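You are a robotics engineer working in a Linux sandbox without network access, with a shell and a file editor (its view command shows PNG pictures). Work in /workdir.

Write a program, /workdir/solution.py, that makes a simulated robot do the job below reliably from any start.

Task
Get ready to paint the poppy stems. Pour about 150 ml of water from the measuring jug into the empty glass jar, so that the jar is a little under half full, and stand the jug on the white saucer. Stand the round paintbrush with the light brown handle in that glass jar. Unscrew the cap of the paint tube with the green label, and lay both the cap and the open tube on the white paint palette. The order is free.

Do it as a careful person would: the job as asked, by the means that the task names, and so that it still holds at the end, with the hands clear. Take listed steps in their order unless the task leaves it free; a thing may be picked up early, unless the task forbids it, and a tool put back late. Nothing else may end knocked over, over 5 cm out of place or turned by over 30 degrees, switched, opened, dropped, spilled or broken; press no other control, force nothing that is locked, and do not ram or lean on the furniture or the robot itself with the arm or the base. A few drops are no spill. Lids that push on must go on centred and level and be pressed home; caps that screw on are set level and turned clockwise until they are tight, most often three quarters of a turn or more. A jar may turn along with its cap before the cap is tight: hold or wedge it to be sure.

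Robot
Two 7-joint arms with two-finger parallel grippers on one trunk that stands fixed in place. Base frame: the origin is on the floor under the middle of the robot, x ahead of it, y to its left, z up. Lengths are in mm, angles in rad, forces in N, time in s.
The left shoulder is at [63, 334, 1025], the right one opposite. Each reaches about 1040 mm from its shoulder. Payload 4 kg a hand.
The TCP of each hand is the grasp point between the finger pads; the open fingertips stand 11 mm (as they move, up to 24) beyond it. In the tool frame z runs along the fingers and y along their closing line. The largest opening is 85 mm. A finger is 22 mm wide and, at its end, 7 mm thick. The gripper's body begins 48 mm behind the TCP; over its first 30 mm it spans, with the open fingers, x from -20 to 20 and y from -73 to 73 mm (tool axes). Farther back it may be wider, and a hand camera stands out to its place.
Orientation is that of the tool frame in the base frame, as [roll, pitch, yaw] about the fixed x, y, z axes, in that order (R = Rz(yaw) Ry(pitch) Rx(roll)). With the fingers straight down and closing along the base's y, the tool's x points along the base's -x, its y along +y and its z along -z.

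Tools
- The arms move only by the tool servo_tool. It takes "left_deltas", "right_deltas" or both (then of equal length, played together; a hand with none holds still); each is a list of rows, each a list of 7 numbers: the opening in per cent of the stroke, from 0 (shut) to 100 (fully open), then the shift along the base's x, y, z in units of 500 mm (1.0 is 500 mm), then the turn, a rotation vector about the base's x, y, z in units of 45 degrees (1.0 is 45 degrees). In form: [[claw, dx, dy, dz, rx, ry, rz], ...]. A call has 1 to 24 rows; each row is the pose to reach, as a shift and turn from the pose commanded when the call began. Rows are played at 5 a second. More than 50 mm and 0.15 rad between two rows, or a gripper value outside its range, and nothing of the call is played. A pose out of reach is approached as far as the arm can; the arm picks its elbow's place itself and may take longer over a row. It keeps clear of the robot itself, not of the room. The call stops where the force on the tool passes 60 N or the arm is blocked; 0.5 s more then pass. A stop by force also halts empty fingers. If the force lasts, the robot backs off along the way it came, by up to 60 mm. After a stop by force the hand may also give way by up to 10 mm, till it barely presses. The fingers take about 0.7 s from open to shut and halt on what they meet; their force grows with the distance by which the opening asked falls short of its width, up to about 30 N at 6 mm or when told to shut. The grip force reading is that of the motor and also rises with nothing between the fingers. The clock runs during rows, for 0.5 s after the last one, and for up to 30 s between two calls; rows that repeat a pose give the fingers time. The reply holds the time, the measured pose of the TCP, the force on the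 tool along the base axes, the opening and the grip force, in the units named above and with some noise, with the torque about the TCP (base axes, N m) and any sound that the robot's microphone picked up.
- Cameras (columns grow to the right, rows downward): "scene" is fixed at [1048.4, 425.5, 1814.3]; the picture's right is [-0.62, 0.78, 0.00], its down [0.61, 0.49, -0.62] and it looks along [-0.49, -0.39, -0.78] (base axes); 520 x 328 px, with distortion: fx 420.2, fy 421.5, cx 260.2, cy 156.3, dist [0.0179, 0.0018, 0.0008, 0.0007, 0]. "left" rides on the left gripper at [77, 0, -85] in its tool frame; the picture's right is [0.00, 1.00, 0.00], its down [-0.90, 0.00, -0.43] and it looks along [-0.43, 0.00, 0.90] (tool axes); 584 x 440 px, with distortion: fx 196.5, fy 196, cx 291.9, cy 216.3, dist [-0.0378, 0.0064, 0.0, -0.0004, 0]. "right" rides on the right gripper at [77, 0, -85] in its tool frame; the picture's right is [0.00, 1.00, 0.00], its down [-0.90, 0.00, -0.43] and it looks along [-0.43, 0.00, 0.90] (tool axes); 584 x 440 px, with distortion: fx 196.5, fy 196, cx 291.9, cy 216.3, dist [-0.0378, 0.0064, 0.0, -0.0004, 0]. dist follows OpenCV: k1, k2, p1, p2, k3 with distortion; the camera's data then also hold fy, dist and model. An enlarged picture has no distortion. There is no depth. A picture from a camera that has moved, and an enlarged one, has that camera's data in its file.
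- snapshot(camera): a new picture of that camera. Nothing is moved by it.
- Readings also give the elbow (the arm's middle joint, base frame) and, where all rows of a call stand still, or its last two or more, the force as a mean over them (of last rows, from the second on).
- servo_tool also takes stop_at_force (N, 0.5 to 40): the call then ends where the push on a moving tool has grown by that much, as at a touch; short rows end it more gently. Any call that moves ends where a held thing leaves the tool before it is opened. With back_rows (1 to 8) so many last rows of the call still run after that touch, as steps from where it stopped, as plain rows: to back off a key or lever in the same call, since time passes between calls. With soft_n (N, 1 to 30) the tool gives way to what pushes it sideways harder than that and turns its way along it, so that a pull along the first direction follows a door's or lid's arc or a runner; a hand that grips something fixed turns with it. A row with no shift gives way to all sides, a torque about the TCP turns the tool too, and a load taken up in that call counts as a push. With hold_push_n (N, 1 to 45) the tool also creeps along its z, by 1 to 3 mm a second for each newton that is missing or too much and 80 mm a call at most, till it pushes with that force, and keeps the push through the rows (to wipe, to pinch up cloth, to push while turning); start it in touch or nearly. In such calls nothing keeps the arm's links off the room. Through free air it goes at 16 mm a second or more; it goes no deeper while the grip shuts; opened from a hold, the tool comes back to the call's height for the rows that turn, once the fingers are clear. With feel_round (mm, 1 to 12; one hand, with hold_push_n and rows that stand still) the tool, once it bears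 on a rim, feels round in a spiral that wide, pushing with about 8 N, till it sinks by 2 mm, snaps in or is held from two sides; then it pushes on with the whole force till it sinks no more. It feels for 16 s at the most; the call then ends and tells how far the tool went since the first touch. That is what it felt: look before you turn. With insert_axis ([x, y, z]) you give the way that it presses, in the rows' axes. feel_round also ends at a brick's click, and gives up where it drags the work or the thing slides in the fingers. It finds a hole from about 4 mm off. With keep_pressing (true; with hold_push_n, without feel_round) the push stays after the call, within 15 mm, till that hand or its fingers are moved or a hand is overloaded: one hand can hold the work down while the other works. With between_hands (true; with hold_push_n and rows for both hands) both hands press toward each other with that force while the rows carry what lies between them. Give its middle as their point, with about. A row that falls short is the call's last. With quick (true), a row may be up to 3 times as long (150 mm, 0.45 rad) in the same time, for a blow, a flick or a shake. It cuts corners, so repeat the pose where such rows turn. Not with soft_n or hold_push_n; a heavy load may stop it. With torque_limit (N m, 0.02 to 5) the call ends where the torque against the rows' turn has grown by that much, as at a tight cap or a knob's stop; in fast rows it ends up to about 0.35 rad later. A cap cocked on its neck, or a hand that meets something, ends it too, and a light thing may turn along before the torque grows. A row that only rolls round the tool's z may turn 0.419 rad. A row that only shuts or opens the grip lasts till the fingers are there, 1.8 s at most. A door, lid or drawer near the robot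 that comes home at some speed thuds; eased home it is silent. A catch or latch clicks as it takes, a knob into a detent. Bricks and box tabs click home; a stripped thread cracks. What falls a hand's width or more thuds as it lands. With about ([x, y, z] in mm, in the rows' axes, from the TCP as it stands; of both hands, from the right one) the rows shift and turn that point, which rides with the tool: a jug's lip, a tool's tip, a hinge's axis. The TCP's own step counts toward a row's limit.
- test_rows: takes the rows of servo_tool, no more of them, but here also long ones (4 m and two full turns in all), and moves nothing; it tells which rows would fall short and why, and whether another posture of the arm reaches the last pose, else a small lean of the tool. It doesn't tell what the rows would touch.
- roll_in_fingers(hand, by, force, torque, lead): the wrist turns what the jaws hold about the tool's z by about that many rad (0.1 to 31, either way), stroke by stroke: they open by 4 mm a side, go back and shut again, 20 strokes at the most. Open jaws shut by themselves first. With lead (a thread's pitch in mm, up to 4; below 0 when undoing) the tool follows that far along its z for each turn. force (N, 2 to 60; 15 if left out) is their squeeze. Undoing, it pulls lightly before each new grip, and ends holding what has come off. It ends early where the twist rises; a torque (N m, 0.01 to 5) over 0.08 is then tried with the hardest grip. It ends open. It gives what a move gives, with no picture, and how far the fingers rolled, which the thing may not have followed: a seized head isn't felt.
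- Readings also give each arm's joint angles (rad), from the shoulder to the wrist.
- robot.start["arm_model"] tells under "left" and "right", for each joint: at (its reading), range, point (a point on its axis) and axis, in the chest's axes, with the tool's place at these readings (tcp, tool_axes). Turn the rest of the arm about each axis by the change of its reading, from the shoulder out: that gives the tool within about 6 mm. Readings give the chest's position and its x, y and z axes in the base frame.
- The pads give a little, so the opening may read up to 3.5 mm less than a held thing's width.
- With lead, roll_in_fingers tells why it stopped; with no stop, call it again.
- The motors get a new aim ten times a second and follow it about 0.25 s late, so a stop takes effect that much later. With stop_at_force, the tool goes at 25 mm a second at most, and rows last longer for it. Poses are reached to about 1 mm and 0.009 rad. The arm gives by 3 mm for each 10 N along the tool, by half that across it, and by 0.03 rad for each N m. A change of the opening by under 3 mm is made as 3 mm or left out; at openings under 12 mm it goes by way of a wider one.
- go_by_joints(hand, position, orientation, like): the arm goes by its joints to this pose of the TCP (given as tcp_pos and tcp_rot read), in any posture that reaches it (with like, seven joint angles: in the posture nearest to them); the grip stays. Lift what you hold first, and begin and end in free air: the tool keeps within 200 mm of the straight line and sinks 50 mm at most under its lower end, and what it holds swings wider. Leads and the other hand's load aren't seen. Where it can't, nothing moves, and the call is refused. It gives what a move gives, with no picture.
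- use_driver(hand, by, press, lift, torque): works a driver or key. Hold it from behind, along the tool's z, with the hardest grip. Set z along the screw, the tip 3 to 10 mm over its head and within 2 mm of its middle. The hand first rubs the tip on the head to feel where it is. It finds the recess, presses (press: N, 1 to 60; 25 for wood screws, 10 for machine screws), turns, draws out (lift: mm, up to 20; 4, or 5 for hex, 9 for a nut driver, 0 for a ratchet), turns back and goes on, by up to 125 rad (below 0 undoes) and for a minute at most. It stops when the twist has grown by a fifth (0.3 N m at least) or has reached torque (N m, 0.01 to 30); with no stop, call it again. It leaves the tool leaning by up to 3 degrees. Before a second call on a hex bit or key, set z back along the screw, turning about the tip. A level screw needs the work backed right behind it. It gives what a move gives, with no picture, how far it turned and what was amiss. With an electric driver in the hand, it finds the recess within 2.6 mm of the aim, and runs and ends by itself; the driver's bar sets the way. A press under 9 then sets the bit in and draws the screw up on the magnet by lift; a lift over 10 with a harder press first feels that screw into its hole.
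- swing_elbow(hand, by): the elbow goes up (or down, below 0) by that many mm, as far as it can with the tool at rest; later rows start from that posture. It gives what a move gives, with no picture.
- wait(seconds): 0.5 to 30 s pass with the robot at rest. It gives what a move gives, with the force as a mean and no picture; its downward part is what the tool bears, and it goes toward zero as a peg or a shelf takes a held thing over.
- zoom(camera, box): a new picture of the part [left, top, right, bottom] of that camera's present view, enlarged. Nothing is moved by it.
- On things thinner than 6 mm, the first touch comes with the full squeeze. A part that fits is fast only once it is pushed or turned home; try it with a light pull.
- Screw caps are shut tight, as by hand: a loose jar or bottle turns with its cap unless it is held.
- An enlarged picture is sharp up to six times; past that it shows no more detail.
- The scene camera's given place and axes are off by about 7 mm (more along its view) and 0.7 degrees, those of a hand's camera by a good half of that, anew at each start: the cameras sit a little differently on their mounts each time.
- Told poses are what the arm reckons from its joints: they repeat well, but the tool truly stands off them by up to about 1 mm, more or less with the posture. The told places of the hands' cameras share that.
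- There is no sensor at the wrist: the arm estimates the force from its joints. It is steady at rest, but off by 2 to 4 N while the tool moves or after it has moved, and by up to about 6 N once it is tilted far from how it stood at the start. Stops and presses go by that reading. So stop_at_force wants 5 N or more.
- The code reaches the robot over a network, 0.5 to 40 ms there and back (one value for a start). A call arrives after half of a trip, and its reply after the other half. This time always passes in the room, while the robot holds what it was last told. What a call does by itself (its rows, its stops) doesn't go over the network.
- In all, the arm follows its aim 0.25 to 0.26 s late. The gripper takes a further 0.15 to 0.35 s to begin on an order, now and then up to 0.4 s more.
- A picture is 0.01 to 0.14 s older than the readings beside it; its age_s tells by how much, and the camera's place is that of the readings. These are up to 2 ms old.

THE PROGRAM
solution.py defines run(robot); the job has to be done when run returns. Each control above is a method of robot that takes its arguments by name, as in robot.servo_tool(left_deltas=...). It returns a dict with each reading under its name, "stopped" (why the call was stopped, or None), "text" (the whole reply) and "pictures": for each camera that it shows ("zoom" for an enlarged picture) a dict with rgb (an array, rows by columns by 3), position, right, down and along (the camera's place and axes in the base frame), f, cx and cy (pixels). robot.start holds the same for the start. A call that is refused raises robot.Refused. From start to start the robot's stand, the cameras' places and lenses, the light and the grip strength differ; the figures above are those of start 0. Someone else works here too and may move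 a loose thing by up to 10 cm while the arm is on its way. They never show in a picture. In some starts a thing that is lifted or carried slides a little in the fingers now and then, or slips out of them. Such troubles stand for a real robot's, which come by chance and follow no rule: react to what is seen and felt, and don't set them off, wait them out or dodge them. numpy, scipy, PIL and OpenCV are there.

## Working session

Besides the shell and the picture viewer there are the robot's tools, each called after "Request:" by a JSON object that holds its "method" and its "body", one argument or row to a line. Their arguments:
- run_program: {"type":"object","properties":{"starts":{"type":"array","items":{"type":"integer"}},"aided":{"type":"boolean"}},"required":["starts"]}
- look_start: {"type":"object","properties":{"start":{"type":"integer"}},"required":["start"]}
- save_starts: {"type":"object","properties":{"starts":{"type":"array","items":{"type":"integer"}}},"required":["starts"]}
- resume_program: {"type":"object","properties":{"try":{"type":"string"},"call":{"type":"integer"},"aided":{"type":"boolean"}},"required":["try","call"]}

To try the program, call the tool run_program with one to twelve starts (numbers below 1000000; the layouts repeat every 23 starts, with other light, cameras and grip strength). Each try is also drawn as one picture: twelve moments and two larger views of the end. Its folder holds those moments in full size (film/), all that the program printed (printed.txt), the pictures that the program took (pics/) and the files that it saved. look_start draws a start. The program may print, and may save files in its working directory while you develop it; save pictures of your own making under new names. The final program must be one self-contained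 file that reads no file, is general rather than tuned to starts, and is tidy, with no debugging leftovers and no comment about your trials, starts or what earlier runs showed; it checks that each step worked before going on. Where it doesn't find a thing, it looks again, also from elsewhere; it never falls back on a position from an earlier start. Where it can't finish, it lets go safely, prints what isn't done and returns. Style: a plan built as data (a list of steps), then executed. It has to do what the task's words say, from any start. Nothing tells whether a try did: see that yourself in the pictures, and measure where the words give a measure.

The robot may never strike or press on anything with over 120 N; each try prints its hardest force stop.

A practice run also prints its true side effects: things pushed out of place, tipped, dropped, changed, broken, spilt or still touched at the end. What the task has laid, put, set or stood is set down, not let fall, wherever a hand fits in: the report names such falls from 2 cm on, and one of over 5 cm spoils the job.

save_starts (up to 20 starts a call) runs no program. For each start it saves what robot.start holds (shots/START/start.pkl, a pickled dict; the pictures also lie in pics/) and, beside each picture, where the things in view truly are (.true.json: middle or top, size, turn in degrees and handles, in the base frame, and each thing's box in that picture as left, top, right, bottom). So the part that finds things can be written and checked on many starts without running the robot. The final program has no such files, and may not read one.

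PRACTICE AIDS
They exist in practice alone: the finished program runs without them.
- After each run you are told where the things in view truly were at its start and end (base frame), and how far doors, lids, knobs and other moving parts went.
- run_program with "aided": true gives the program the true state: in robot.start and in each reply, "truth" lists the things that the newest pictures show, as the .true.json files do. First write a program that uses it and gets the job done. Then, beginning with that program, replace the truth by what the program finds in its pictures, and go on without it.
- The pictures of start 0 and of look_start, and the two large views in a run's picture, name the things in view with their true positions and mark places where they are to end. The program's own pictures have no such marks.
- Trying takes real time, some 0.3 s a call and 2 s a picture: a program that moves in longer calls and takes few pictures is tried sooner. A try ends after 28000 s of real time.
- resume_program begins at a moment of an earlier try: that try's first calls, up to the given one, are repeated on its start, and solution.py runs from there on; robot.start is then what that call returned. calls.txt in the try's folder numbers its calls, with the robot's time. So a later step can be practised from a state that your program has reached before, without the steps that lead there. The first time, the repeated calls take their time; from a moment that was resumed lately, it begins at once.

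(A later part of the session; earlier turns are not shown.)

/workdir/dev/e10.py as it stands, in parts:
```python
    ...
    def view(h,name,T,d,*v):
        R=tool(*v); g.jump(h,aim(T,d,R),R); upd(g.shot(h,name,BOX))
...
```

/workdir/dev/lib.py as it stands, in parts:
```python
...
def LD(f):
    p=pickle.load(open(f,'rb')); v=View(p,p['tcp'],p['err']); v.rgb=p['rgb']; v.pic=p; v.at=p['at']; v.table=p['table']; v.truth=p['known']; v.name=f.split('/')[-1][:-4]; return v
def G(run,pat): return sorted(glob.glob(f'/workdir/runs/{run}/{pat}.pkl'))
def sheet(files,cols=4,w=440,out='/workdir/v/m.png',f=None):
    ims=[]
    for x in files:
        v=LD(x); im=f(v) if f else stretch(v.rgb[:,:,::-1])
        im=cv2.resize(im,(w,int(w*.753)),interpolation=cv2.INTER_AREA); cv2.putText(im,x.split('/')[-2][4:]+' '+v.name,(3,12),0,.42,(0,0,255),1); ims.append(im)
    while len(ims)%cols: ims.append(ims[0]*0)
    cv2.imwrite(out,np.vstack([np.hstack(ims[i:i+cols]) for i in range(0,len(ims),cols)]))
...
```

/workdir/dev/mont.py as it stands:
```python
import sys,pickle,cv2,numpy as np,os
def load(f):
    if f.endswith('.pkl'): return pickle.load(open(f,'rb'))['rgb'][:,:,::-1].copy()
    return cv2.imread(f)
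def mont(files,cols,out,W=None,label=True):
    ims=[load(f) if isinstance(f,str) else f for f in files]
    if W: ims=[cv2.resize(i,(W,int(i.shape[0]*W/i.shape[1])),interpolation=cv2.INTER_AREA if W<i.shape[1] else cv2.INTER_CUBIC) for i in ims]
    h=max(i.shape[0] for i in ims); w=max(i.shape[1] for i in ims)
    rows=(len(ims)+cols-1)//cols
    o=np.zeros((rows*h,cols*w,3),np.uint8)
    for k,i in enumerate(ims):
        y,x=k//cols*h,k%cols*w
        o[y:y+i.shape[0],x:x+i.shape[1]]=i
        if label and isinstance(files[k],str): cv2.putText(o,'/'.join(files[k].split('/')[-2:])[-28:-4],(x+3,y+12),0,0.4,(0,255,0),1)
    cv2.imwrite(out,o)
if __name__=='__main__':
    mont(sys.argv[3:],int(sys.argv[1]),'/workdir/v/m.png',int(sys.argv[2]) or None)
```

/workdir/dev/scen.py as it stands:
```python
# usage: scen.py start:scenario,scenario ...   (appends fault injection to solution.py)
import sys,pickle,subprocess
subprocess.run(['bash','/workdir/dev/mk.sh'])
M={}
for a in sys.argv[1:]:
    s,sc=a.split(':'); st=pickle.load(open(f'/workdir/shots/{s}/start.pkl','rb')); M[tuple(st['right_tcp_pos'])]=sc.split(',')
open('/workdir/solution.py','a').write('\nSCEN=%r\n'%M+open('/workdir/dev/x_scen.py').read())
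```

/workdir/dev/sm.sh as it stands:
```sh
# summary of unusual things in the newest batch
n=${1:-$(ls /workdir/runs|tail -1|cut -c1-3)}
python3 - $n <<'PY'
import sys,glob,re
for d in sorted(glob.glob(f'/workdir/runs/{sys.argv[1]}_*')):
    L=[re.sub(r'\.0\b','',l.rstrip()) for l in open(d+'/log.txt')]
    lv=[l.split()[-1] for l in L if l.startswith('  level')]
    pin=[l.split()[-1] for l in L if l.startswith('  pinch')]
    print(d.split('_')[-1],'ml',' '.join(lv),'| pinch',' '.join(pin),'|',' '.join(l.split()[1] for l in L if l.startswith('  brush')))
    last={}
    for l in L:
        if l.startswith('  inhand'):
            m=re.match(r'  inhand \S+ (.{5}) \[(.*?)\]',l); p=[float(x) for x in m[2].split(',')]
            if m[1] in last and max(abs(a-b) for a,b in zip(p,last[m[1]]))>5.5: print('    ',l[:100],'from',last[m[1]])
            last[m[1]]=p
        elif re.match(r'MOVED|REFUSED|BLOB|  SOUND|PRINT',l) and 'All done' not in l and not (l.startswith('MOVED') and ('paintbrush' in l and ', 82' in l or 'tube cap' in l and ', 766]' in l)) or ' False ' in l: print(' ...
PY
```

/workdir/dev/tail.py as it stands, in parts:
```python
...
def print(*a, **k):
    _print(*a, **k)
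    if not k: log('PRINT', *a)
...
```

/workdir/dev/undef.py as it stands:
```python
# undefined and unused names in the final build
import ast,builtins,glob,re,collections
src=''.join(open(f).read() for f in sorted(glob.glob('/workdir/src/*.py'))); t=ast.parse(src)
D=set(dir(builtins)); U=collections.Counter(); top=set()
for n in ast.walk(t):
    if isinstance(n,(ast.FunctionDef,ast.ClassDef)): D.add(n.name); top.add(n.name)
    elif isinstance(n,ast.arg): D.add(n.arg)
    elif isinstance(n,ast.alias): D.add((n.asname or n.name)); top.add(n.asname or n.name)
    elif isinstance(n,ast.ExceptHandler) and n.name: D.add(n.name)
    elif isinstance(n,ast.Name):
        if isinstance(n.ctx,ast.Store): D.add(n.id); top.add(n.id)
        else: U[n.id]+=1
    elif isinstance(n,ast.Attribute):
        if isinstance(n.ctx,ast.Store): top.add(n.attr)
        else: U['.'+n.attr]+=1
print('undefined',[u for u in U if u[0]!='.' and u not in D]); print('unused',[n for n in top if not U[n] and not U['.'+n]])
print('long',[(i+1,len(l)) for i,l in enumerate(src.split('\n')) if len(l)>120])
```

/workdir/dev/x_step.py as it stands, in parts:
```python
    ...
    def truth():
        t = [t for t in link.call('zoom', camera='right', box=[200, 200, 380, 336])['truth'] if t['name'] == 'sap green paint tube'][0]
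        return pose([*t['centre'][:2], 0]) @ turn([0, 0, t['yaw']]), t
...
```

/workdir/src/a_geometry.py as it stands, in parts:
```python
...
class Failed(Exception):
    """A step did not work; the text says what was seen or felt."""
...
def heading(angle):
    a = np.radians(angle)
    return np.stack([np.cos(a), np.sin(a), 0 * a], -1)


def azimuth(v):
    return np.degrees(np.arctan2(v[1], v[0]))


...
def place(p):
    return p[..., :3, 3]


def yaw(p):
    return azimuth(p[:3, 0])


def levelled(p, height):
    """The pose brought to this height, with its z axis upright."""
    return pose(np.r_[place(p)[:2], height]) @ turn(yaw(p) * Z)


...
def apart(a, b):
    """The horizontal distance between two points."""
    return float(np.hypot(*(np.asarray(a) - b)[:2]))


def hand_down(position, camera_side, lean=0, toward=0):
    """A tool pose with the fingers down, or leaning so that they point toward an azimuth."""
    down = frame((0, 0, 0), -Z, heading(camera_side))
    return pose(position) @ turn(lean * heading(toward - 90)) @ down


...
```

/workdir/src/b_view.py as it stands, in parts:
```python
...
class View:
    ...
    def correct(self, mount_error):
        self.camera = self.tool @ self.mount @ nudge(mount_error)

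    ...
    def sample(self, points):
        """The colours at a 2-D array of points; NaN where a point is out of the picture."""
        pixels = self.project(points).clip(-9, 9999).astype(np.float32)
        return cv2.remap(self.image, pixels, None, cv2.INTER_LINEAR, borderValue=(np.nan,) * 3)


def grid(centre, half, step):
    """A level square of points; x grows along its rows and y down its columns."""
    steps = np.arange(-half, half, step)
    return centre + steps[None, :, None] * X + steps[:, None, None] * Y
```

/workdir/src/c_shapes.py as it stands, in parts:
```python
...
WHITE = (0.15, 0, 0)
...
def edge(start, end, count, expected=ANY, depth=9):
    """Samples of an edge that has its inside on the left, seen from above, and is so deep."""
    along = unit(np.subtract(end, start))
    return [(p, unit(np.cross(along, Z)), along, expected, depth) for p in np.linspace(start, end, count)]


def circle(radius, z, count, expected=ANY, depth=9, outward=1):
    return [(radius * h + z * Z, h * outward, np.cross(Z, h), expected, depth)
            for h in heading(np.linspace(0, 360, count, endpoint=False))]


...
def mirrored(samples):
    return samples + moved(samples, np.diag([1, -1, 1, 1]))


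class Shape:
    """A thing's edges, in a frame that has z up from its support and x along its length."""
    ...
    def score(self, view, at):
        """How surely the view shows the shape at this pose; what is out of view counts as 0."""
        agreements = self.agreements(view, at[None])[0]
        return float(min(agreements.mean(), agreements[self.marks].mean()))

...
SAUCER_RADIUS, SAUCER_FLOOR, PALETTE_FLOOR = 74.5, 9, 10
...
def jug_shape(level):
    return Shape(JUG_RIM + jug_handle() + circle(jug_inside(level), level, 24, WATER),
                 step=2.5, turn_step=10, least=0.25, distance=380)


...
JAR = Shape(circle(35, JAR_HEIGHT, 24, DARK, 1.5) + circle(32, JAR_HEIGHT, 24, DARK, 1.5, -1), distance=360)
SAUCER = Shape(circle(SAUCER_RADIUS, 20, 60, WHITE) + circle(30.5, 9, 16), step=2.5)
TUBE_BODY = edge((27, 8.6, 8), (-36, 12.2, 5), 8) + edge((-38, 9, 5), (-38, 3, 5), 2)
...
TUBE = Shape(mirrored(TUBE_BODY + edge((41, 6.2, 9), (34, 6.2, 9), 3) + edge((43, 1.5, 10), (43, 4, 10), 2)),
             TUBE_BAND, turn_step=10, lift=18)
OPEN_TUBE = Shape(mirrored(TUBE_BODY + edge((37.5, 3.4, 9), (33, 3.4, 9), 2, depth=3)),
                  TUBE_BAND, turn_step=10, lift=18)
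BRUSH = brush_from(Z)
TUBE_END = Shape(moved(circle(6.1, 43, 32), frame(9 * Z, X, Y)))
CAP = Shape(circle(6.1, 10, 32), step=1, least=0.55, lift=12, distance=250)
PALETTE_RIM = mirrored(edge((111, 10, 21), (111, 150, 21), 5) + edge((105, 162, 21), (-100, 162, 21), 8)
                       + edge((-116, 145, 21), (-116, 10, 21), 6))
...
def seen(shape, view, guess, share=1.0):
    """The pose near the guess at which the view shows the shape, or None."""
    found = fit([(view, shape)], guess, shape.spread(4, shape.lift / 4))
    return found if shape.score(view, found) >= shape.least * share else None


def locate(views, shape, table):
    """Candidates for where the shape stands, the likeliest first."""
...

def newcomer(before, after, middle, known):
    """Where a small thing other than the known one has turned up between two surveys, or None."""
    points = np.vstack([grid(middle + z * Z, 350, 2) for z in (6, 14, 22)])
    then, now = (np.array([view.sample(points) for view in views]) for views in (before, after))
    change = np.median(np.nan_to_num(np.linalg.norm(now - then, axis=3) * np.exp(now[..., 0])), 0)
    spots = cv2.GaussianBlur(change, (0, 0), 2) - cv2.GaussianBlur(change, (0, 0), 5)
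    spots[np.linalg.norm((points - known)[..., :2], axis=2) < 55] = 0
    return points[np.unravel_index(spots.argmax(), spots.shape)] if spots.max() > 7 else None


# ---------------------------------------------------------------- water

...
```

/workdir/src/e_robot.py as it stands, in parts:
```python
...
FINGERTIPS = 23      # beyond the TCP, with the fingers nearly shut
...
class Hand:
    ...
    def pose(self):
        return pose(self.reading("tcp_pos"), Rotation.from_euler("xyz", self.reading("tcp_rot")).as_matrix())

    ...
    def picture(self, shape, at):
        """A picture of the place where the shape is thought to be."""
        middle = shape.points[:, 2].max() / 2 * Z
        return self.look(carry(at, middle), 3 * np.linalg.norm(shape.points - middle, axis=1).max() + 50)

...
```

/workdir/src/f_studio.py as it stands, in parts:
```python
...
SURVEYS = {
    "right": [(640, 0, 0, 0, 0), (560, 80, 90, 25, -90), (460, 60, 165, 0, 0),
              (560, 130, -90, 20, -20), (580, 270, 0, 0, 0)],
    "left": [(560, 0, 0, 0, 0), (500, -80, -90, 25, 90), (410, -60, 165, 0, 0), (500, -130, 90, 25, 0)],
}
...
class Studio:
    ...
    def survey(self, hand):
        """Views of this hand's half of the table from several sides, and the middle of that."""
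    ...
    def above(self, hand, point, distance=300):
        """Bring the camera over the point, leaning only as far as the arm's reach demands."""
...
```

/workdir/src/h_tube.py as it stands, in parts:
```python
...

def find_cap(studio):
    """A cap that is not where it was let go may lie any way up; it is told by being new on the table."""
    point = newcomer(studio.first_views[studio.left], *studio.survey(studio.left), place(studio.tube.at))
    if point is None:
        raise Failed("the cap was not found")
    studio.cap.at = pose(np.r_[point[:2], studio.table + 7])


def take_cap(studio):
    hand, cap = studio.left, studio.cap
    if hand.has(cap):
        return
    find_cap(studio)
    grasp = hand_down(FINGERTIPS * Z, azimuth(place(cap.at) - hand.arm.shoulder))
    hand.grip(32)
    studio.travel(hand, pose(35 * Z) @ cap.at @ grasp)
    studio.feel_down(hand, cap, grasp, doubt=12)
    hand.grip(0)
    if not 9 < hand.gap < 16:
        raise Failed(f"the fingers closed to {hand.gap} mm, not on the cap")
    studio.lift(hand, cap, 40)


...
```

```bash
cd /workdir && bash dev/sm.sh 087 | cut -c1-170 | awk '!s[substr($0,1,12) $3 $4 $5]++' | head -70; for s in 6 7 8 9 10; do echo == $s; grep -E "^  (see|follow)" runs/087_start$s/log.txt | awk '{printf "%s:%s ", substr($2,5,14), ($1=="see")? (($5=="True"||$5=="False")?$6:(($4=="True"||$4=="False")?$5:$7)) : $3 $4}' | cut -c1-1100; echo; done
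```

```text
start10 ml 0 13.47 53.88 103.91 142.39 153.94 | pinch 3 3 0.1 5.9 | 0.54
start11 ml  | pinch 5.1 | 0.69
       inhand 233.7 e cap [3, 3, 48] z 768 -178 90 gap 38.1 0 from [1.0, 0.0, 15.0]
     PRINT lay_cap: the cap did not stay in the fingers
     MOVED 288.9 tube cap [483, 387, 768] -178 -> [483, 383, 768] -173 90 tcp [480, 383, 785] [444, -372, 1100]
       see 023_check_cap_l cap False 0.46 shift 2.9 err [ 0.7 -1.9 25.6] 0
       inhand 358.8  tube [-11, -20, 53] z 771 53 94 gap 45.1 0 from [-15.0, -2.0, 17.0]
     PRINT lay_tube: the paint tube did not stay in the fingers
       see 031_take_tube_r paint tube False -0.01 shift 14.1 err [-5.8 20.5 13.4] -91
     PRINT take_tube: the paint tube was not found
     PRINT check_tube: the paint tube was not found
       inhand 833.6 brush [-129, 4, 24] z 825 -50 32 gap 30 0.1 from [-58.0, -1.0, 19.0]
     PRINT stand_brush: the paintbrush did not stay in the fingers
       see 103_take_brush_r paintbrush False 0.03 shift 8.1 err [-27.2  -5.2   1.4] 17.7
       see 105_take_brush_r paintbrush False 0.07 shift 3.8 err [27.4  1.9  7.3] 4.3
       see 111_take_brush_r paintbrush False 0.2 shift 13.2 err [-177.6   72.8    7.9] -39.5
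     PRINT take_brush: the paintbrush was not found
       see 114_check_cap_l cap False 0.42 shift 1.1 err [ 1.  -1.1  6.9] 0
     PRINT check_cap: the cap does not lie on the palette
     PRINT take_cap: the fingers closed to 0 mm, not on the cap
       see 128_check_cap_l cap False 0.23 shift 7.9 err [ 69.1 361.9  22.5] 0
       see 138_check_cap_l cap False 0.2 shift 9 err [ 69.6 362.3  17.7] 0
       see 148_check_cap_l cap False 0.24 shift 7.8 err [ 69.  361.9  20.8] 0
     PRINT Not done: the open tube is on the palette; the cap is on the palette
start12 ml  | pinch 2.3 4.9 | 
       inhand 237.1 e cap [-32, -18, 60] z 766 68 180 gap 37.6 0 from [-2.0, -0.0, 18.0]
start6 ml 0 0 51.95 109.68 148.17 | pinch 5.7 | 0.57
       see 010_find_saucer_r saucer False 0.36 shift 1.7 err [ 2.5 -0.4  2. ] 0
       see 012_find_saucer_r saucer False 0.34 shift 0.8 err [ 2.3 -1.   2. ] 0
       see 019_find_saucer_r saucer False 0.35 shift 1.6 err [ 2.1 -1.1  2. ] 0
     PRINT find_saucer: the saucer was not found
start7 ml 0 15.39 53.88 105.83 150.09 | pinch 2.4 4.7 | 0.54
       see 010_find_saucer_r saucer False 0.37 shift 1.4 err [ 0.1 -1.6  1.6] 0
start8 ml 0 17.32 63.5 115.45 146.24 | pinch 2.7 0.1 5.6 | 0.56
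       see 042_check_cap_l cap False 0.25 shift 2.7 err [4.3 7.1 7.9] -0
     PRINT take_cap: the left arm can't reach [737.  82. 967.]
       see 052_check_cap_l cap False 0.27 shift 9.3 err [-317.  -207.8   16. ] -0
       see 071_check_cap_l cap False 0.31 shift 3.7 err [ 4.2  8.2 -8.3] -0
       see 085_check_cap_l cap False 0.1 shift 6.5 err [-359.1   -1.2   23.2] -0
       see 095_check_cap_l cap False 0.16 shift 6.2 err [-358.1   -2.7   12.1] -0
       see 105_check_cap_l cap False 0.11 shift 6.9 err [-358.1   -2.2   12.6] -0
       see 115_check_cap_l cap False 0.04 shift 16.6 err [-350.9    5.5   17.1] -0
       see 125_check_cap_l cap False 0.09 shift 5.5 err [-360.1   -1.8   29.7] -0
     PRINT Not done: the cap is on the palette
start9 ml 0 19.24 48.11 96.21 148.17 | pinch 3.9 | 0.57
       see 010_find_saucer_r saucer False 0.39 shift 1.9 err [ 2.3 -1.6  0.7] 0
== 6
find_saucer_r:0.36 find_saucer_r:0.34 find_saucer_r:0.36 find_saucer_r:0.35 find_saucer_r:0.5 take_jug_r:0.76 take_jug_r:0.47 take_jug_r:0.44 take_jug_r:[0.64][0.46] bring_jug_to_j:0.59 bring_jug_to_j:0.61 bring_jug_to_j:[0.55][0.55] pour_l:0.63 pour_r:[0.52][0.36] pour_l:0.61 pour_r:[0.44][0.44] pour_l:0.61 pour_r:[0.45][0.45] pour_l:0.61 pour_r:[0.46][0.46] pour_l:0.61 stand_jug_r:[0.61][0.47] stand_jug_r:0.7 check_jug_r:0.34 find_palette_l:0.56 take_tube_r:0.71 take_tube_r:0.71 unscrew_cap_r:[0.13,0.03] lay_cap_l:0.57 lay_cap_l:0.36 check_cap_l:0.89 check_cap_l:0.56 lay_tube_l:0.56 lay_tube_r:0.38 check_tube_l:0.69 check_tube_l:0.55 take_brush_r:0.71 take_brush_r:0.67 stand_brush_r:0.73 stand_brush_l:0.65 stand_brush_l:[0.43][0.26] stand_brush_l:0.62 check_brush_r:0.74 check_jug_r:0.37 check_cap_l:0.87 check_cap_l:0.57 check_tube_l:0.68 check_tube_l:0.56 

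== 7
find_saucer_r:0.37 find_saucer_r:0.4 take_jug_r:0.69 take_jug_r:0.44 take_jug_r:0.45 take_jug_r:[0.62][0.39] bring_jug_to_j:0.61 bring_jug_to_j:0.65 bring_jug_to_j:[0.54][0.54] pour_l:0.66 pour_r:[0.52][0.39] pour_l:0.65 pour_r:[0.43][0.43] pour_l:0.62 pour_r:[0.46][0.46] pour_l:0.63 pour_r:[0.46][0.46] pour_l:0.64 stand_jug_r:[0.6][0.5] stand_jug_r:0.73 check_jug_r:0.51 find_palette_l:0.57 take_tube_r:0.68 take_tube_r:0.68 unscrew_cap_r:[0.1,0.38] lay_cap_l:0.57 lay_cap_l:0.32 check_cap_l:0.79 check_cap_l:0.57 lay_tube_l:0.59 lay_tube_r:0.36 check_tube_l:0.68 check_tube_l:0.55 take_brush_r:0.7 take_brush_r:0.67 stand_brush_r:0.73 stand_brush_l:0.67 stand_brush_l:[0.44][0.44] stand_brush_l:0.61 check_brush_r:0.72 check_jug_r:0.5 check_cap_l:0.75 check_cap_l:0.55 check_tube_l:0.65 check_tube_l:0.56 

== 8
find_saucer_r:0.46 take_jug_r:0.77 take_jug_r:0.43 take_jug_r:0.46 take_jug_r:[0.61][0.41] bring_jug_to_j:0.69 bring_jug_to_j:0.7 bring_jug_to_j:[0.54][0.54] pour_l:0.64 pour_r:[0.52][0.28] pour_l:0.68 pour_r:[0.51][0.51] pour_l:0.65 pour_r:[0.49][0.49] pour_l:0.67 pour_r:[0.48][0.48] pour_l:0.64 stand_jug_r:[0.62][0.38] stand_jug_r:0.67 check_jug_r:0.49 find_palette_l:0.54 take_tube_r:0.7 take_tube_r:0.71 unscrew_cap_r:[0.36,0.1] lay_cap_l:0.55 lay_cap_l:0.34 check_cap_l:0.25 check_cap_l:0.55 check_cap_l:0.27 check_cap_l:0.55 lay_tube_l:0.53 lay_tube_r:0.37 check_tube_l:0.65 check_tube_l:0.55 take_brush_r:0.7 take_brush_r:0.66 stand_brush_r:0.77 stand_brush_l:0.67 stand_brush_l:[0.22][0.03] stand_brush_l:0.64 check_brush_r:0.75 check_jug_r:0.48 check_cap_l:0.31 check_cap_l:0.57 check_cap_l:0.1 check_cap_l:0.54 check_cap_l:0.16 check_cap_l:0.55 check_cap_l:0.11 check_cap_l:0.56 check_cap_l:0.04 check_cap_l:0.55 check_cap_l:0.09 check_cap_l:0.55 check_tube_l:0.63 check_tube_l:0.56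 

== 9
find_saucer_r:0.39 find_saucer_r:0.6 take_jug_r:0.76 take_jug_r:0.43 take_jug_r:0.43 take_jug_r:[0.62][0.5] bring_jug_to_j:0.68 bring_jug_to_j:0.7 bring_jug_to_j:[0.53][0.53] pour_l:0.69 pour_r:[0.45][0.45] pour_l:0.68 pour_r:[0.5][0.42] pour_l:0.71 pour_r:[0.46][0.46] pour_l:0.69 pour_r:[0.48][0.48] pour_l:0.71 stand_jug_r:[0.5][0.5] stand_jug_r:0.67 check_jug_r:0.38 find_palette_l:0.53 take_tube_r:0.7 take_tube_r:0.71 unscrew_cap_r:[0.07,0.14] lay_cap_l:0.55 lay_cap_l:0.38 check_cap_l:0.86 check_cap_l:0.56 lay_tube_l:0.55 lay_tube_r:0.37 check_tube_l:0.69 check_tube_l:0.54 take_brush_r:0.71 take_brush_r:0.68 stand_brush_r:0.76 stand_brush_l:0.74 stand_brush_l:[0.33][0.24] stand_brush_l:0.71 check_brush_r:0.75 check_jug_r:0.35 check_cap_l:0.87 check_cap_l:0.51 check_tube_l:0.69 check_tube_l:0.56 

== 10
find_saucer_r:0.68 take_jug_r:0.77 take_jug_r:0.37 take_jug_r:0.44 take_jug_r:[0.58][0.38] bring_jug_to_j:0.73 bring_jug_to_j:0.77 bring_jug_to_j:[0.47][0.47] pour_l:0.72 pour_r:[0.38][0.38] pour_l:0.72 pour_r:[0.45][0.35] pour_l:0.72 pour_r:[0.44][0.44] pour_l:0.72 pour_r:[0.42][0.42] pour_l:0.72 pour_r:[0.4][0.4] pour_l:0.71 stand_jug_r:[0.51][0.51] stand_jug_r:0.82 check_jug_r:0.44 find_palette_l:0.5 take_tube_r:0.64 take_tube_r:0.63 unscrew_cap_r:[-0.4,0.07] lay_cap_l:0.48 lay_cap_l:0.35 check_cap_l:0.69 check_cap_l:0.5 lay_tube_l:0.49 lay_tube_r:0.32 check_tube_l:0.59 check_tube_l:0.49 take_brush_r:0.68 take_brush_r:0.66 stand_brush_r:0.76 stand_brush_l:0.79 stand_brush_l:[0.44][0.34] stand_brush_l:0.78 check_brush_r:0.73 check_jug_r:0.44 check_cap_l:0.71 check_cap_l:0.5 check_tube_l:0.6 check_tube_l:0.5 
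```

```bash
cd /workdir && grep -v "^jump" runs/087_start11/log.txt | cut -c1-170 | sed -n 1,75p
```

```text
look_round 0.0 cpu 0
find_palette 72.4 cpu 34
  see 010_find_palette_l palette True 0.56 shift 0.7 err [ 4.1 -2.   1.5] -0.2
take_tube 111.2 cpu 34
  see 011_take_tube_r paint tube True 0.7 shift 1.5 err [-0.2 -0.2  3.7] 0.1
  see 012_take_tube_r paint tube True 0.69 shift 0.7 err [-0.  -0.9  3.2] 0.2
  stop 134.6 in row 10 (right hand): the force on the tool change [461.5, -134.9, 775.2]
  pinch 1.5 20.0 5.1
  inhand 139.6  tube [-15.0, 1.0, 18.0] z 794.0 2.0 87 gap 20.0 5.0
unscrew_cap 139.6 cpu 35
  follow 013_unscrew_cap_r [0.36, 0.1] [0.36, 0.1] tcp [9.0, -1.0, 28.0] err [-0.1 -2.3  0.5] was [-0.1 -2.3  0.5] tilt 32.1/55
  roll ]|fingers rolled: -11.345|strokes: 4|stopped: it has come off its thread and is still held gaps 12.6 20.0 4.8
  inhand 211.8 e cap [1.0, 0.0, 15.0] z 990.0 -58.0 55 gap 12.6 41.7
take_cap 214.3 cpu 35
lay_cap 214.3 cpu 35
  see 015_lay_cap_l palette True 0.55 shift 0.5 err [ 4.2 -1.5  1.5] -0.3
  see 016_lay_cap_l palette True 0.38 shift 1.7 err [ 3.2 -0.1  1.5] -0.3
INJECT drop_cap_pal
  inhand 233.7 e cap [3.0, 3.0, 48.0] z 768.0 -178.0 90 gap 38.1 0.0
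  grip left 0.0 0.0 32.6
PRINT lay_cap: the cap did not stay in the fingers
take_cap 239.0 cpu 36
  stop 286.1 in row 8 (left hand): the force on the tool changed  [479.8, 382.9, 784.0]
MOVED 288.9 tube cap [483.0, 387.0, 768.0] -178.0 -> [483.0, 383.0, 768.0] -173.0 90 tcp [480.0, 383.0, 785.0] [444.0, -372.0, 1100.0]
  grip left 0.0 10.4 41.3
  inhand 290.6 e cap [3.0, 0.0, 18.0] z 808.0 -173.0 90 gap 10.4 41.8
lay_cap 290.6 cpu 37
  see 021_lay_cap_l palette True 0.56 shift 1.3 err [ 3.7 -2.8  1.5] -0.2
  see 022_lay_cap_l palette True 0.38 shift 2.4 err [ 2.8 -0.5  1.5] -0.1
  stop 302.3 in row 9 (left hand): the force on the tool changed  [518.8, 402.5, 785.3]
check_cap 306.8 cpu 37
  see 023_check_cap_l cap False 0.46 shift 2.9 err [ 0.7 -1.9 25.6] 0.0
  see 028_check_cap_l palette True 0.56 shift 1.0 err [ 3.5 -1.8  1.5] -0.2
take_tube 342.7 cpu 38
lay_tube 342.7 cpu 38
  see 029_lay_tube_l palette True 0.56 shift 0.2 err [ 3.4 -1.6  1.5] -0.2
  inhand 352.2  tube [-15.0, -2.0, 17.0] z 943.0 -36.0 78 gap 20.0 4.9
  see 030_lay_tube_r palette True 0.38 shift 4.8 err [7.  1.5 1.5] -0.2
INJECT drop_tube_pal
  inhand 358.8  tube [-11.0, -20.0, 53.0] z 771.0 53.0 94 gap 45.1 0.0
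PRINT lay_tube: the paint tube did not stay in the fingers
take_tube 363.6 cpu 39
  see 031_take_tube_r paint tube False -0.01 shift 14.1 err [-5.8 20.5 13.4] -91.0
PRINT take_tube: the paint tube was not found
check_tube 404.7 cpu 43
  see 038_check_tube_l paint tube False -0.02 shift 3.3 err [-21.7  22.5  11.3] -83.3
PRINT check_tube: the paint tube was not found
take_tube 439.2 cpu 46
  see 044_take_tube_r paint tube False -0.02 shift 13.5 err [-6.4 20.4 12.7] -91.1
PRINT take_tube: the paint tube was not found
check_tube 484.9 cpu 50
  see 051_check_tube_l paint tube False -0.02 shift 3.3 err [-21.6  22.5  13.4] -83.1
PRINT check_tube: the paint tube was not found
take_tube 519.6 cpu 53
  see 057_take_tube_r paint tube False 0.0 shift 11.1 err [-11.1  13.   13.2] -79.8
PRINT take_tube: the paint tube was not found
check_tube 566.7 cpu 57
  see 064_check_tube_l paint tube False -0.02 shift 3.4 err [-21.9  22.4  17.1] -83.3
PRINT check_tube: the paint tube was not found
take_tube 601.4 cpu 61
  see 070_take_tube_r paint tube False -0.01 shift 22.8 err [ 1.3 11.3 14.9] -97.3
PRINT take_tube: the paint tube was not found
check_tube 647.6 cpu 65
  see 077_check_tube_l paint tube False -0.02 shift 3.2 err [-21.6  22.4  15.5] -83.3
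PRINT check_tube: the paint tube was not found
take_tube 682.8 cpu 69
  see 083_take_tube_r paint tube False -0.03 shift 17.5 err [-2.4 22.  16.5] -89.3
PRINT take_tube: the paint tube was not found
check_tube 729.2 cpu 73
  see 090_check_tube_l paint tube False -0.02 shift 3.1 err [-21.9  22.1  16.2] -83.5
  see 096_check_tube_l paint tube False 0.38 shift 3.0 err [ -89.4 -238.3  -21.9] -149.3
PRINT check_tube: the paint tube was not found
take_brush 775.0 cpu 77
  see 097_take_brush_r paintbrush True 0.7 shift 2.0 err [-1.5 -0.7 14.3] -0.1
  see 098_take_brush_r paintbrush True 0.68 shift 1.7 err [ 0.2 -0.7 16.3] -0.1
```

```bash
cd /workdir && cat > /tmp/a.py <<'EOF'
exec(open('/workdir/dev/lib.py').read())
F=G('087_start11','031*')+G('087_start11','038*')+G('087_start11','039*')+G('087_start11','023*')+G('087_start8','042*')+G('087_start6','010*')+G('087_start6','019*')+G('087_start7','*check_cap_l')[:1]
sheet(F,cols=4,w=440,f=lambda v:v.rgb[:,:,::-1].copy())
EOF
python3 /tmp/a.py; grep -l "INJECT drop_cap" runs/*/log.txt
```

```text
runs/042_start0/log.txt
runs/042_start4/log.txt
runs/087_start11/log.txt
runs/087_start12/log.txt
```

View /workdir/v/m.png

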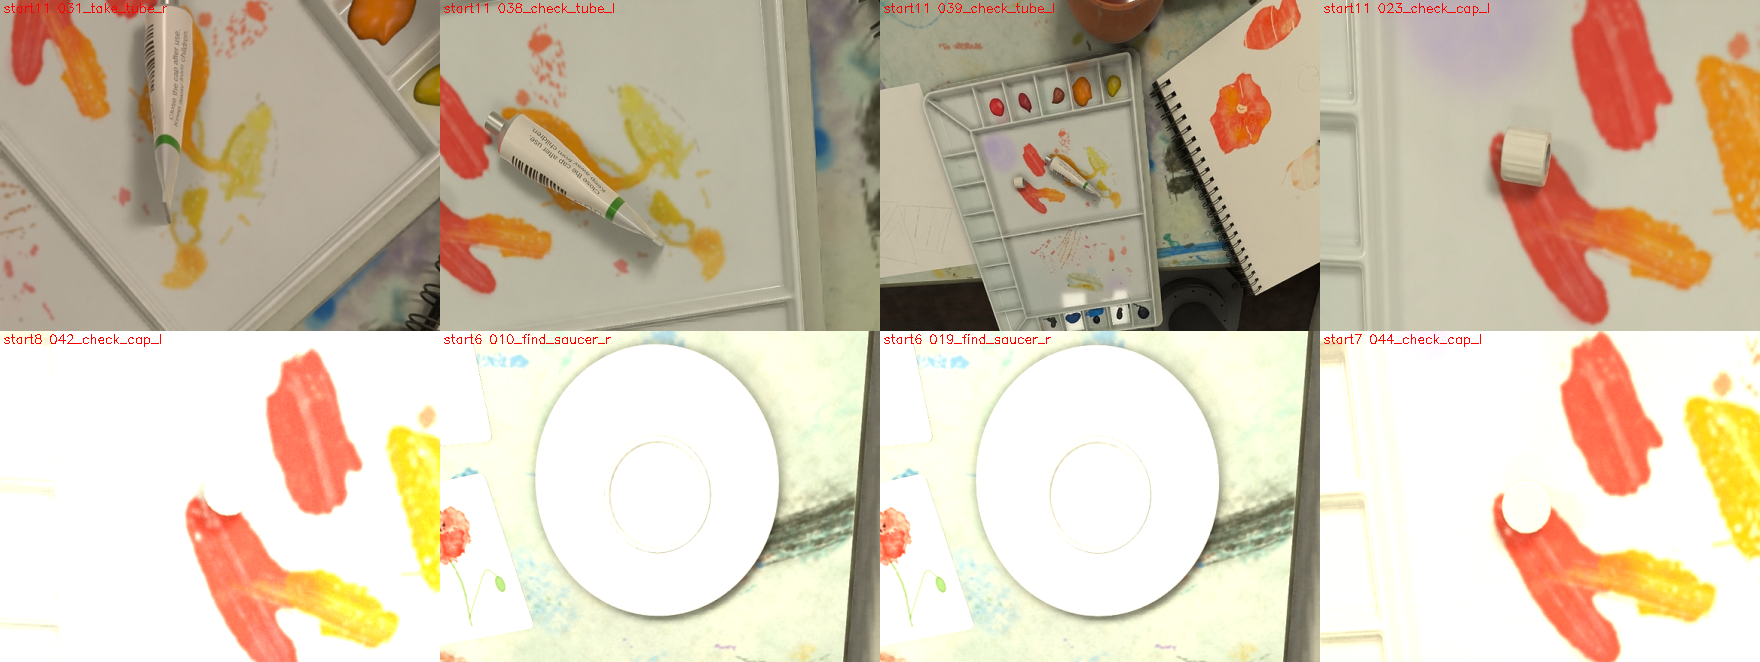

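```bash
cd /workdir && cat > /tmp/a.py <<'EOF'
exec(open('/workdir/dev/lib.py').read())
LY=Shape(mirrored(edge((4.5,6.1,6),(-4.5,6.1,6),6)+edge((5,0.5,12),(5,5,9),4)+edge((-5,5,9),(-5,0.5,12),4)),step=1,turn_step=45,least=0.55,lift=12,distance=250)
for run in ('087_start11','087_start8','087_start12','042_start0','042_start4'):
    for f in G(run,'*check_cap_l'):
        v=LD(f)
        if v.focal<900 or v.at['cap'] is None: continue
        g=v.at['cap']; t=v.truth.get('tube cap')
        g=pose(np.r_[place(g)[:2],v.table+7])
        r=[]
        for s in (CAP,LY):
            p=seen(s,v,g,-9); r.append(f"{s.score(v,p):.2f} off {apart(place(p),t['centre']):.1f} z {p[2,3]:.0f} yaw {yaw(p):.0f}")
        print(run,v.name,int(v.focal),r,t['yaw'],t['tilt'])
def spots(before,after,mid,k):
    points = np.vstack([grid(mid + z * Z, 350, 2) for z in (6, 14, 22)])
    then, now = (np.array([view.sample(points) for view in views]) for views in (before, after))
    ch=np.nan_to_num(np.linalg.norm(now - then, axis=3) * np.exp(now[..., 0]))
    change = np.median(ch,0) if k<0 else np.sort(ch,0)[k]
    return points,cv2.GaussianBlur(change, (0, 0), 2) - cv2.GaussianBlur(change, (0, 0), 5)
for run in ('087_start11','087_start8','087_start12','042_start0','042_start4'):
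    al=[LD(f) for f in G(run,'*_l')]
    err=al[-1].pic['err']
    for v in al: v.correct(err)
    st=[i for i,v in enumerate(al) if np.linalg.norm(place(v.camera)-place(al[0].camera))<5 and abs(v.focal-al[0].focal)<3]
    mid=np.mean([np.r_[np.array([63,334])+s[:2],al[-1].table] for s in SURVEYS['left']],0)
    for i in st[1:3]+st[-1:]:
        c=al[i+3].truth['tube cap']['centre']; out=[]
        for k in (-1,1):
            P,s=spots(al[:4],al[i:i+4],mid,k); o=[]
            for _ in range(4):
                p=P[np.unravel_index(s.argmax(),s.shape)]; o.append(f"{s.max():.0f}{'*' if apart(p,c)<12 else p[:2].astype(int).tolist()}"); s[np.linalg.norm((P-p)[...,:2],axis=2)<40]=0
            out.append(' '.join(o))
        print(run,al[i].name,c,' || '.join(out))
EOF
python3 /tmp/a.py
```

```text
087_start11 023_check_cap_l 1137 ['0.45 off 2.6 z 771 yaw 0', '0.62 off 2.0 z 755 yaw 0'] -167.0 98
087_start11 114_check_cap_l 1137 ['0.42 off 1.5 z 757 yaw 0', '0.64 off 1.0 z 753 yaw 1'] -167.0 98
087_start11 128_check_cap_l 1148 ['0.23 off 368.4 z 770 yaw 0', '0.26 off 357.3 z 762 yaw -8'] -167.0 98
087_start11 138_check_cap_l 1154 ['0.24 off 369.4 z 759 yaw 0', '0.24 off 356.4 z 765 yaw -12'] -167.0 98
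087_start11 148_check_cap_l 1137 ['0.24 off 368.4 z 771 yaw 0', '0.23 off 369.6 z 761 yaw -50'] -167.0 98
087_start11 158_check_cap_l 1153 ['0.23 off 368.6 z 771 yaw 0', '0.22 off 356.2 z 764 yaw -12'] -167.0 98
087_start11 168_check_cap_l 1148 ['0.24 off 368.4 z 767 yaw 0', '0.22 off 370.3 z 756 yaw -47'] -167.0 98
087_start8 042_check_cap_l 1153 ['0.25 off 8.3 z 758 yaw 0', '0.34 off 10.6 z 753 yaw -33'] 91.0 0
087_start8 052_check_cap_l 1148 ['0.27 off 379.0 z 766 yaw 0', '0.43 off 376.9 z 757 yaw 10'] 91.0 0
087_start8 071_check_cap_l 1148 ['0.31 off 9.2 z 742 yaw 0', '0.37 off 10.5 z 743 yaw -24'] 91.0 0
087_start8 085_check_cap_l 1137 ['0.09 off 358.9 z 768 yaw 0', '0.13 off 357.2 z 758 yaw -58'] 91.0 0
087_start8 095_check_cap_l 1137 ['0.16 off 358.0 z 761 yaw 0', '0.09 off 356.4 z 757 yaw -28'] 91.0 0
087_start8 105_check_cap_l 1153 ['0.11 off 359.2 z 761 yaw 0', '0.09 off 359.1 z 760 yaw -65'] 91.0 0
087_start8 115_check_cap_l 1150 ['0.07 off 352.6 z 762 yaw 0', '0.09 off 358.6 z 756 yaw -60'] 91.0 0
087_start8 125_check_cap_l 1153 ['0.08 off 359.9 z 776 yaw 0', '0.09 off 359.0 z 762 yaw -56'] 91.0 0
087_start12 021_check_cap_l 1152 ['0.67 off 0.7 z 758 yaw 0', '0.38 off 0.9 z 758 yaw -22'] 63.0 180
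087_start12 023_check_cap_l 1137 ['0.66 off 0.3 z 760 yaw 0', '0.39 off 1.1 z 758 yaw -19'] 63.0 180
042_start0 022_check_cap_l 1148 ['0.31 off 2.2 z 766 yaw 0', '0.66 off 2.3 z 763 yaw -0'] 90.0 90
087_start11 017_take_cap_l [483.0, 387.0, 768.0] 12* 3[729, 134] 3[793, 142] 3[361, 84] || 9* 3[829, 400] 3[735, 98] 3[411, 354]
087_start11 024_check_cap_l [522.0, 403.0, 768.0] 50* 3[733, 134] 3[727, 80] 3[539, 12] || 32* 3[733, 134] 3[727, 80] 3[775, 94]
087_start11 169_check_cap_l [522.0, 403.0, 768.0] 108[525, 338] 78[543, 40] 62[529, -19] 48* || 105[527, 340] 73[543, 40] 58[529, -19] 32*
087_start8 043_check_cap_l [530.0, 402.0, 766.0] 23[595, 152] 18* 16[575, 114] 15[553, 158] || 14[607, 142] 12[699, 152] 11[735, 82] 11[549, 150]
087_start8 048_take_cap_l [530.0, 402.0, 766.0] 19[735, 84] 16[543, 158] 16[755, 494] 14[741, 128] || 16[735, 84] 13[769, 474] 12[543, 158] 12[741, 128]
087_start8 126_check_cap_l [530.0, 402.0, 766.0] 82[541, 38] 74[529, -19] 54[499, 286] 46[533, 308] || 79[541, 38] 68[529, -19] 52[531, 302] 32[495, 284]
087_start12 017_take_cap_l [489.0, 281.0, 766.0] 20* 7[317, 370] 6[329, 414] 6[309, 238] || 20* 7[323, 416] 6[319, 374] 6[313, 240]
087_start12 017_take_cap_l [489.0, 281.0, 766.0] 20* 7[317, 370] 6[329, 414] 6[309, 238] || 20* 7[323, 416] 6[319, 374] 6[313, 240]
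042_start0 016_take_cap_l [612.0, 114.0, 772.0] 36* 6[511, -81] 5[743, 250] 3[589, 160] || 29* 3[839, 424] 3[753, 100] 3[827, 380]
042_start0 023_check_cap_l [577.0, 403.0, 767.0] 16* 6[703, 144] 6[749, 278] 6[607, 136] || 13* 6[711, 22] 5[705, 142] 5[829, 416]
042_start0 039_take_cap_l [577.0, 403.0, 767.0] 19* 5[605, 374] 5[719, 136] 5[499, -77] || 16* 4[719, 136] 4[605, 376] 3[779, 86]
042_start4 020_take_cap_l [500.0, 152.0, 757.0] 83[541, -11] 58* 38[527, -77] 10[523, 614] || 76[541, -11] 53* 4[321, 310] 4[315, 380]
042_start4 024_take_cap_l [500.0, 152.0, 757.0] 80[541, -11] 52* 38[527, -77] 10[523, 614] || 72[541, -11] 47* 3[801, 510] 3[455, -63]
042_start4 036_take_cap_l [500.0, 152.0, 757.0] 81[541, -11] 52* 35[527, -77] 10[523, 614] || 72[541, -11] 48* 3[767, 152] 3[731, 50]
```

```bash
cd /workdir && python3 - <<'EOF'
def sub(f,a,b):
    s=open(f).read(); assert s.count(a)==1,(f,a,s.count(a)); open(f,'w').write(s.replace(a,b))
c='src/c_shapes.py'
s=open(c).read()
sub(c,s[s.index('def newcomer('):s.index('# ---------------------------------------------------------------- water')],'''def newcomers(before, after, middle):
    """Places where a small thing may have turned up between two surveys, the likeliest first."""
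    points = np.vstack([grid(middle + z * Z, 350, 2) for z in (6, 14, 22)])
    then, now = (np.array([view.sample(points) for view in views]) for views in (before, after))
    change = np.median(np.nan_to_num(np.linalg.norm(now - then, axis=3) * np.exp(now[..., 0])), 0)
    spots = cv2.GaussianBlur(change, (0, 0), 2) - cv2.GaussianBlur(change, (0, 0), 5)
    found = []
    while spots.max() > 5 and len(found) < 5:
        found.append(points[np.unravel_index(spots.argmax(), spots.shape)])
        spots[np.linalg.norm((points - found[-1])[..., :2], axis=2) < 30] = 0
    return found


''')
sub(c,'''CAP = Shape(circle(6.1, 10, 32), step=1, least=0.55, lift=12, distance=250)
''','''CAP = Shape(circle(6.1, 10, 32), least=0.52, lift=12, distance=250)
LYING_CAP = Shape(mirrored(edge((5, 0.5, 12), (5, 5, 9), 4) + edge((4.5, 6.1, 6), (-4.5, 6.1, 6), 6)
                           + edge((-5, 5, 9), (-5, 0.5, 12), 4)), turn_step=45, least=0.52, lift=12)
''')
sub(c,'TUBE_BAND, turn_step=10, lift=18)\nOPEN','TUBE_BAND, turn_step=10, least=0.45, lift=18)\nOPEN')
sub(c,'TUBE_BAND, turn_step=10, lift=18)\nBRUSH','TUBE_BAND, turn_step=10, least=0.45, lift=18)\nBRUSH')
h='src/h_tube.py'
s=open(h).read()
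sub(h,s[s.index('def find_cap('):s.index('def take_cap(')],'''def find_cap(studio):
    """A cap that is not where it was let go is looked for, from close by, wherever the table has changed."""
    hand, cap = studio.left, studio.cap
    for point in newcomers(studio.first_views[hand], *studio.survey(hand)):
        guess = pose(np.r_[point[:2], studio.table + 7])
        studio.above(hand, point, CAP.distance)
        view = hand.picture(CAP, guess)
        for shape in (CAP, LYING_CAP):
            found = seen(shape, view, guess)
            if found is not None:
                cap.shape, cap.at = shape, levelled(found, guess[2, 3])
                return
    raise Failed("the cap was not found")


''')
EOF
sed -n '/^def take_cap/,/^def lay_on/p' src/h_tube.py
cat > /tmp/a.py <<'EOF'
exec(open('/workdir/dev/lib.py').read())
V={'v0':SAUCER,'mix':Shape(circle(SAUCER_RADIUS, 20, 37, WHITE) + circle(SAUCER_RADIUS, 20, 29) + circle(30.5, 9, 16), step=2.5)}
for run in ('087_start6','087_start7','087_start8','087_start9','087_start10','054_start66','054_start70'):
    cl=[LD(f) for f in G(run,'*find_saucer_r')]; err=cl[0].pic['err']; table=cl[0].table
    views=[LD(f) for f in G(run,'*look_round_r')]
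    for v in views: v.correct(err)
    K=cl[-1].truth; c=K['saucer']['centre']; out=[]
    for k,s in V.items():
        f=locate(views,s,table); g=pose((*c[:2],table))
        cs=[s.score(v,seen(s,v,g,-9)) for v in cl[:1]]
        sh=[]
        for d in (25,40,70):
            for a in range(0,360,60):
                p=seen(s,cl[0],pose(d*heading(a))@g,-9)
                if apart(place(p),c)>5: sh.append(s.score(cl[0],p))
        out.append(f"{k}: {max([a for a,p in f if apart(place(p),c)<8]+[0]):.2f}/{max([a for a,p in f if apart(place(p),c)>=8]+[0]):.2f} close {cs[0]:.2f} off {max(sh):.2f}")
    if run.startswith('087'):
      for n,s,off in (('measuring jug',jug_shape(46),25),('glass jar',JAR,8),('sap green paint tube',TUBE,8),('round paintbrush',BRUSH,10)):
        c=K[n]['centre']; f=locate(views,s,table)
        out.append(f"{n[-5:]} {max([a for a,p in f if apart(place(p),c)<off]+[0]):.2f}/{max([a for a,p in f if apart(place(p),c)>=off]+[0]):.2f}")
    print(run,' | '.join(out),flush=True)
EOF
timeout 560 python3 /tmp/a.py
```

```text
def take_cap(studio):
    hand, cap = studio.left, studio.cap
    if hand.has(cap):
        return
    find_cap(studio)
    grasp = hand_down(FINGERTIPS * Z, azimuth(place(cap.at) - hand.arm.shoulder))
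    hand.grip(32)
    studio.travel(hand, pose(35 * Z) @ cap.at @ grasp)
    studio.feel_down(hand, cap, grasp, doubt=12)
    hand.grip(0)
    if not 9 < hand.gap < 16:
        raise Failed(f"the fingers closed to {hand.gap} mm, not on the cap")
    studio.lift(hand, cap, 40)


def lay_on_palette(studio, hand, target, opening):
087_start6 v0: 0.33/0.09 close 0.36 off 0.09 | mix: 0.45/0.09 close 0.52 off 0.09 | g jug 0.32/0.10 | s jar 0.66/0.00 |  tube 0.64/0.38 | brush 0.62/0.28
087_start7 v0: 0.23/0.10 close 0.37 off 0.07 | mix: 0.41/0.00 close 0.54 off 0.09 | g jug 0.32/0.11 | s jar 0.50/0.00 |  tube 0.49/0.29 | brush 0.59/0.29
087_start8 v0: 0.28/0.00 close 0.46 off 0.09 | mix: 0.43/0.00 close 0.58 off 0.11 | g jug 0.32/0.11 | s jar 0.63/0.00 |  tube 0.63/0.38 | brush 0.60/0.30
087_start9 v0: 0.33/0.14 close 0.39 off 0.09 | mix: 0.46/0.08 close 0.53 off 0.10 | g jug 0.33/0.11 | s jar 0.64/0.00 |  tube 0.62/0.36 | brush 0.62/0.31
087_start10 v0: 0.62/0.07 close 0.68 off 0.06 | mix: 0.61/0.10 close 0.69 off 0.10 | g jug 0.26/0.09 | s jar 0.61/0.00 |  tube 0.56/0.33 | brush 0.61/0.25
054_start66 v0: 0.64/0.12 close 0.70 off 0.08 | mix: 0.67/0.12 close 0.73 off 0.11
054_start70 v0: 0.63/0.11 close 0.70 off 0.07 | mix: 0.63/0.12 close 0.71 off 0.10
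```

```bash
cd /workdir && python3 - <<'EOF'
def sub(f,a,b):
    s=open(f).read(); assert s.count(a)==1,(f,a,s.count(a)); open(f,'w').write(s.replace(a,b))
sub('src/c_shapes.py','SAUCER = Shape(circle(SAUCER_RADIUS, 20, 60, WHITE) + circle(30.5, 9, 16), step=2.5)',
'SAUCER = Shape(circle(SAUCER_RADIUS, 20, 37, WHITE) + circle(SAUCER_RADIUS, 20, 29) + circle(30.5, 9, 16),\n               step=2.5, least=0.35)')
sub('src/h_tube.py','''    grasp = hand_down(FINGERTIPS * Z, azimuth(place(cap.at) - hand.arm.shoulder))
''','''    outward = azimuth(place(cap.at) - hand.arm.shoulder) - yaw(cap.at)
    grasp = hand_down(FINGERTIPS * Z, 90 * round(outward / 90))
''')
EOF
python3 dev/scen.py 8:bright,tubeonly 6:bright,jugonly 11:nojug,drop_cap_pal 12:tubeonly,drop_cap_mid 0:nojug,drop_cap 4:nojug,drop_cap; python3 dev/undef.py
```

```text
1527 solution.py
undefined []
unused ['run', '__init__', '_']
long []
```

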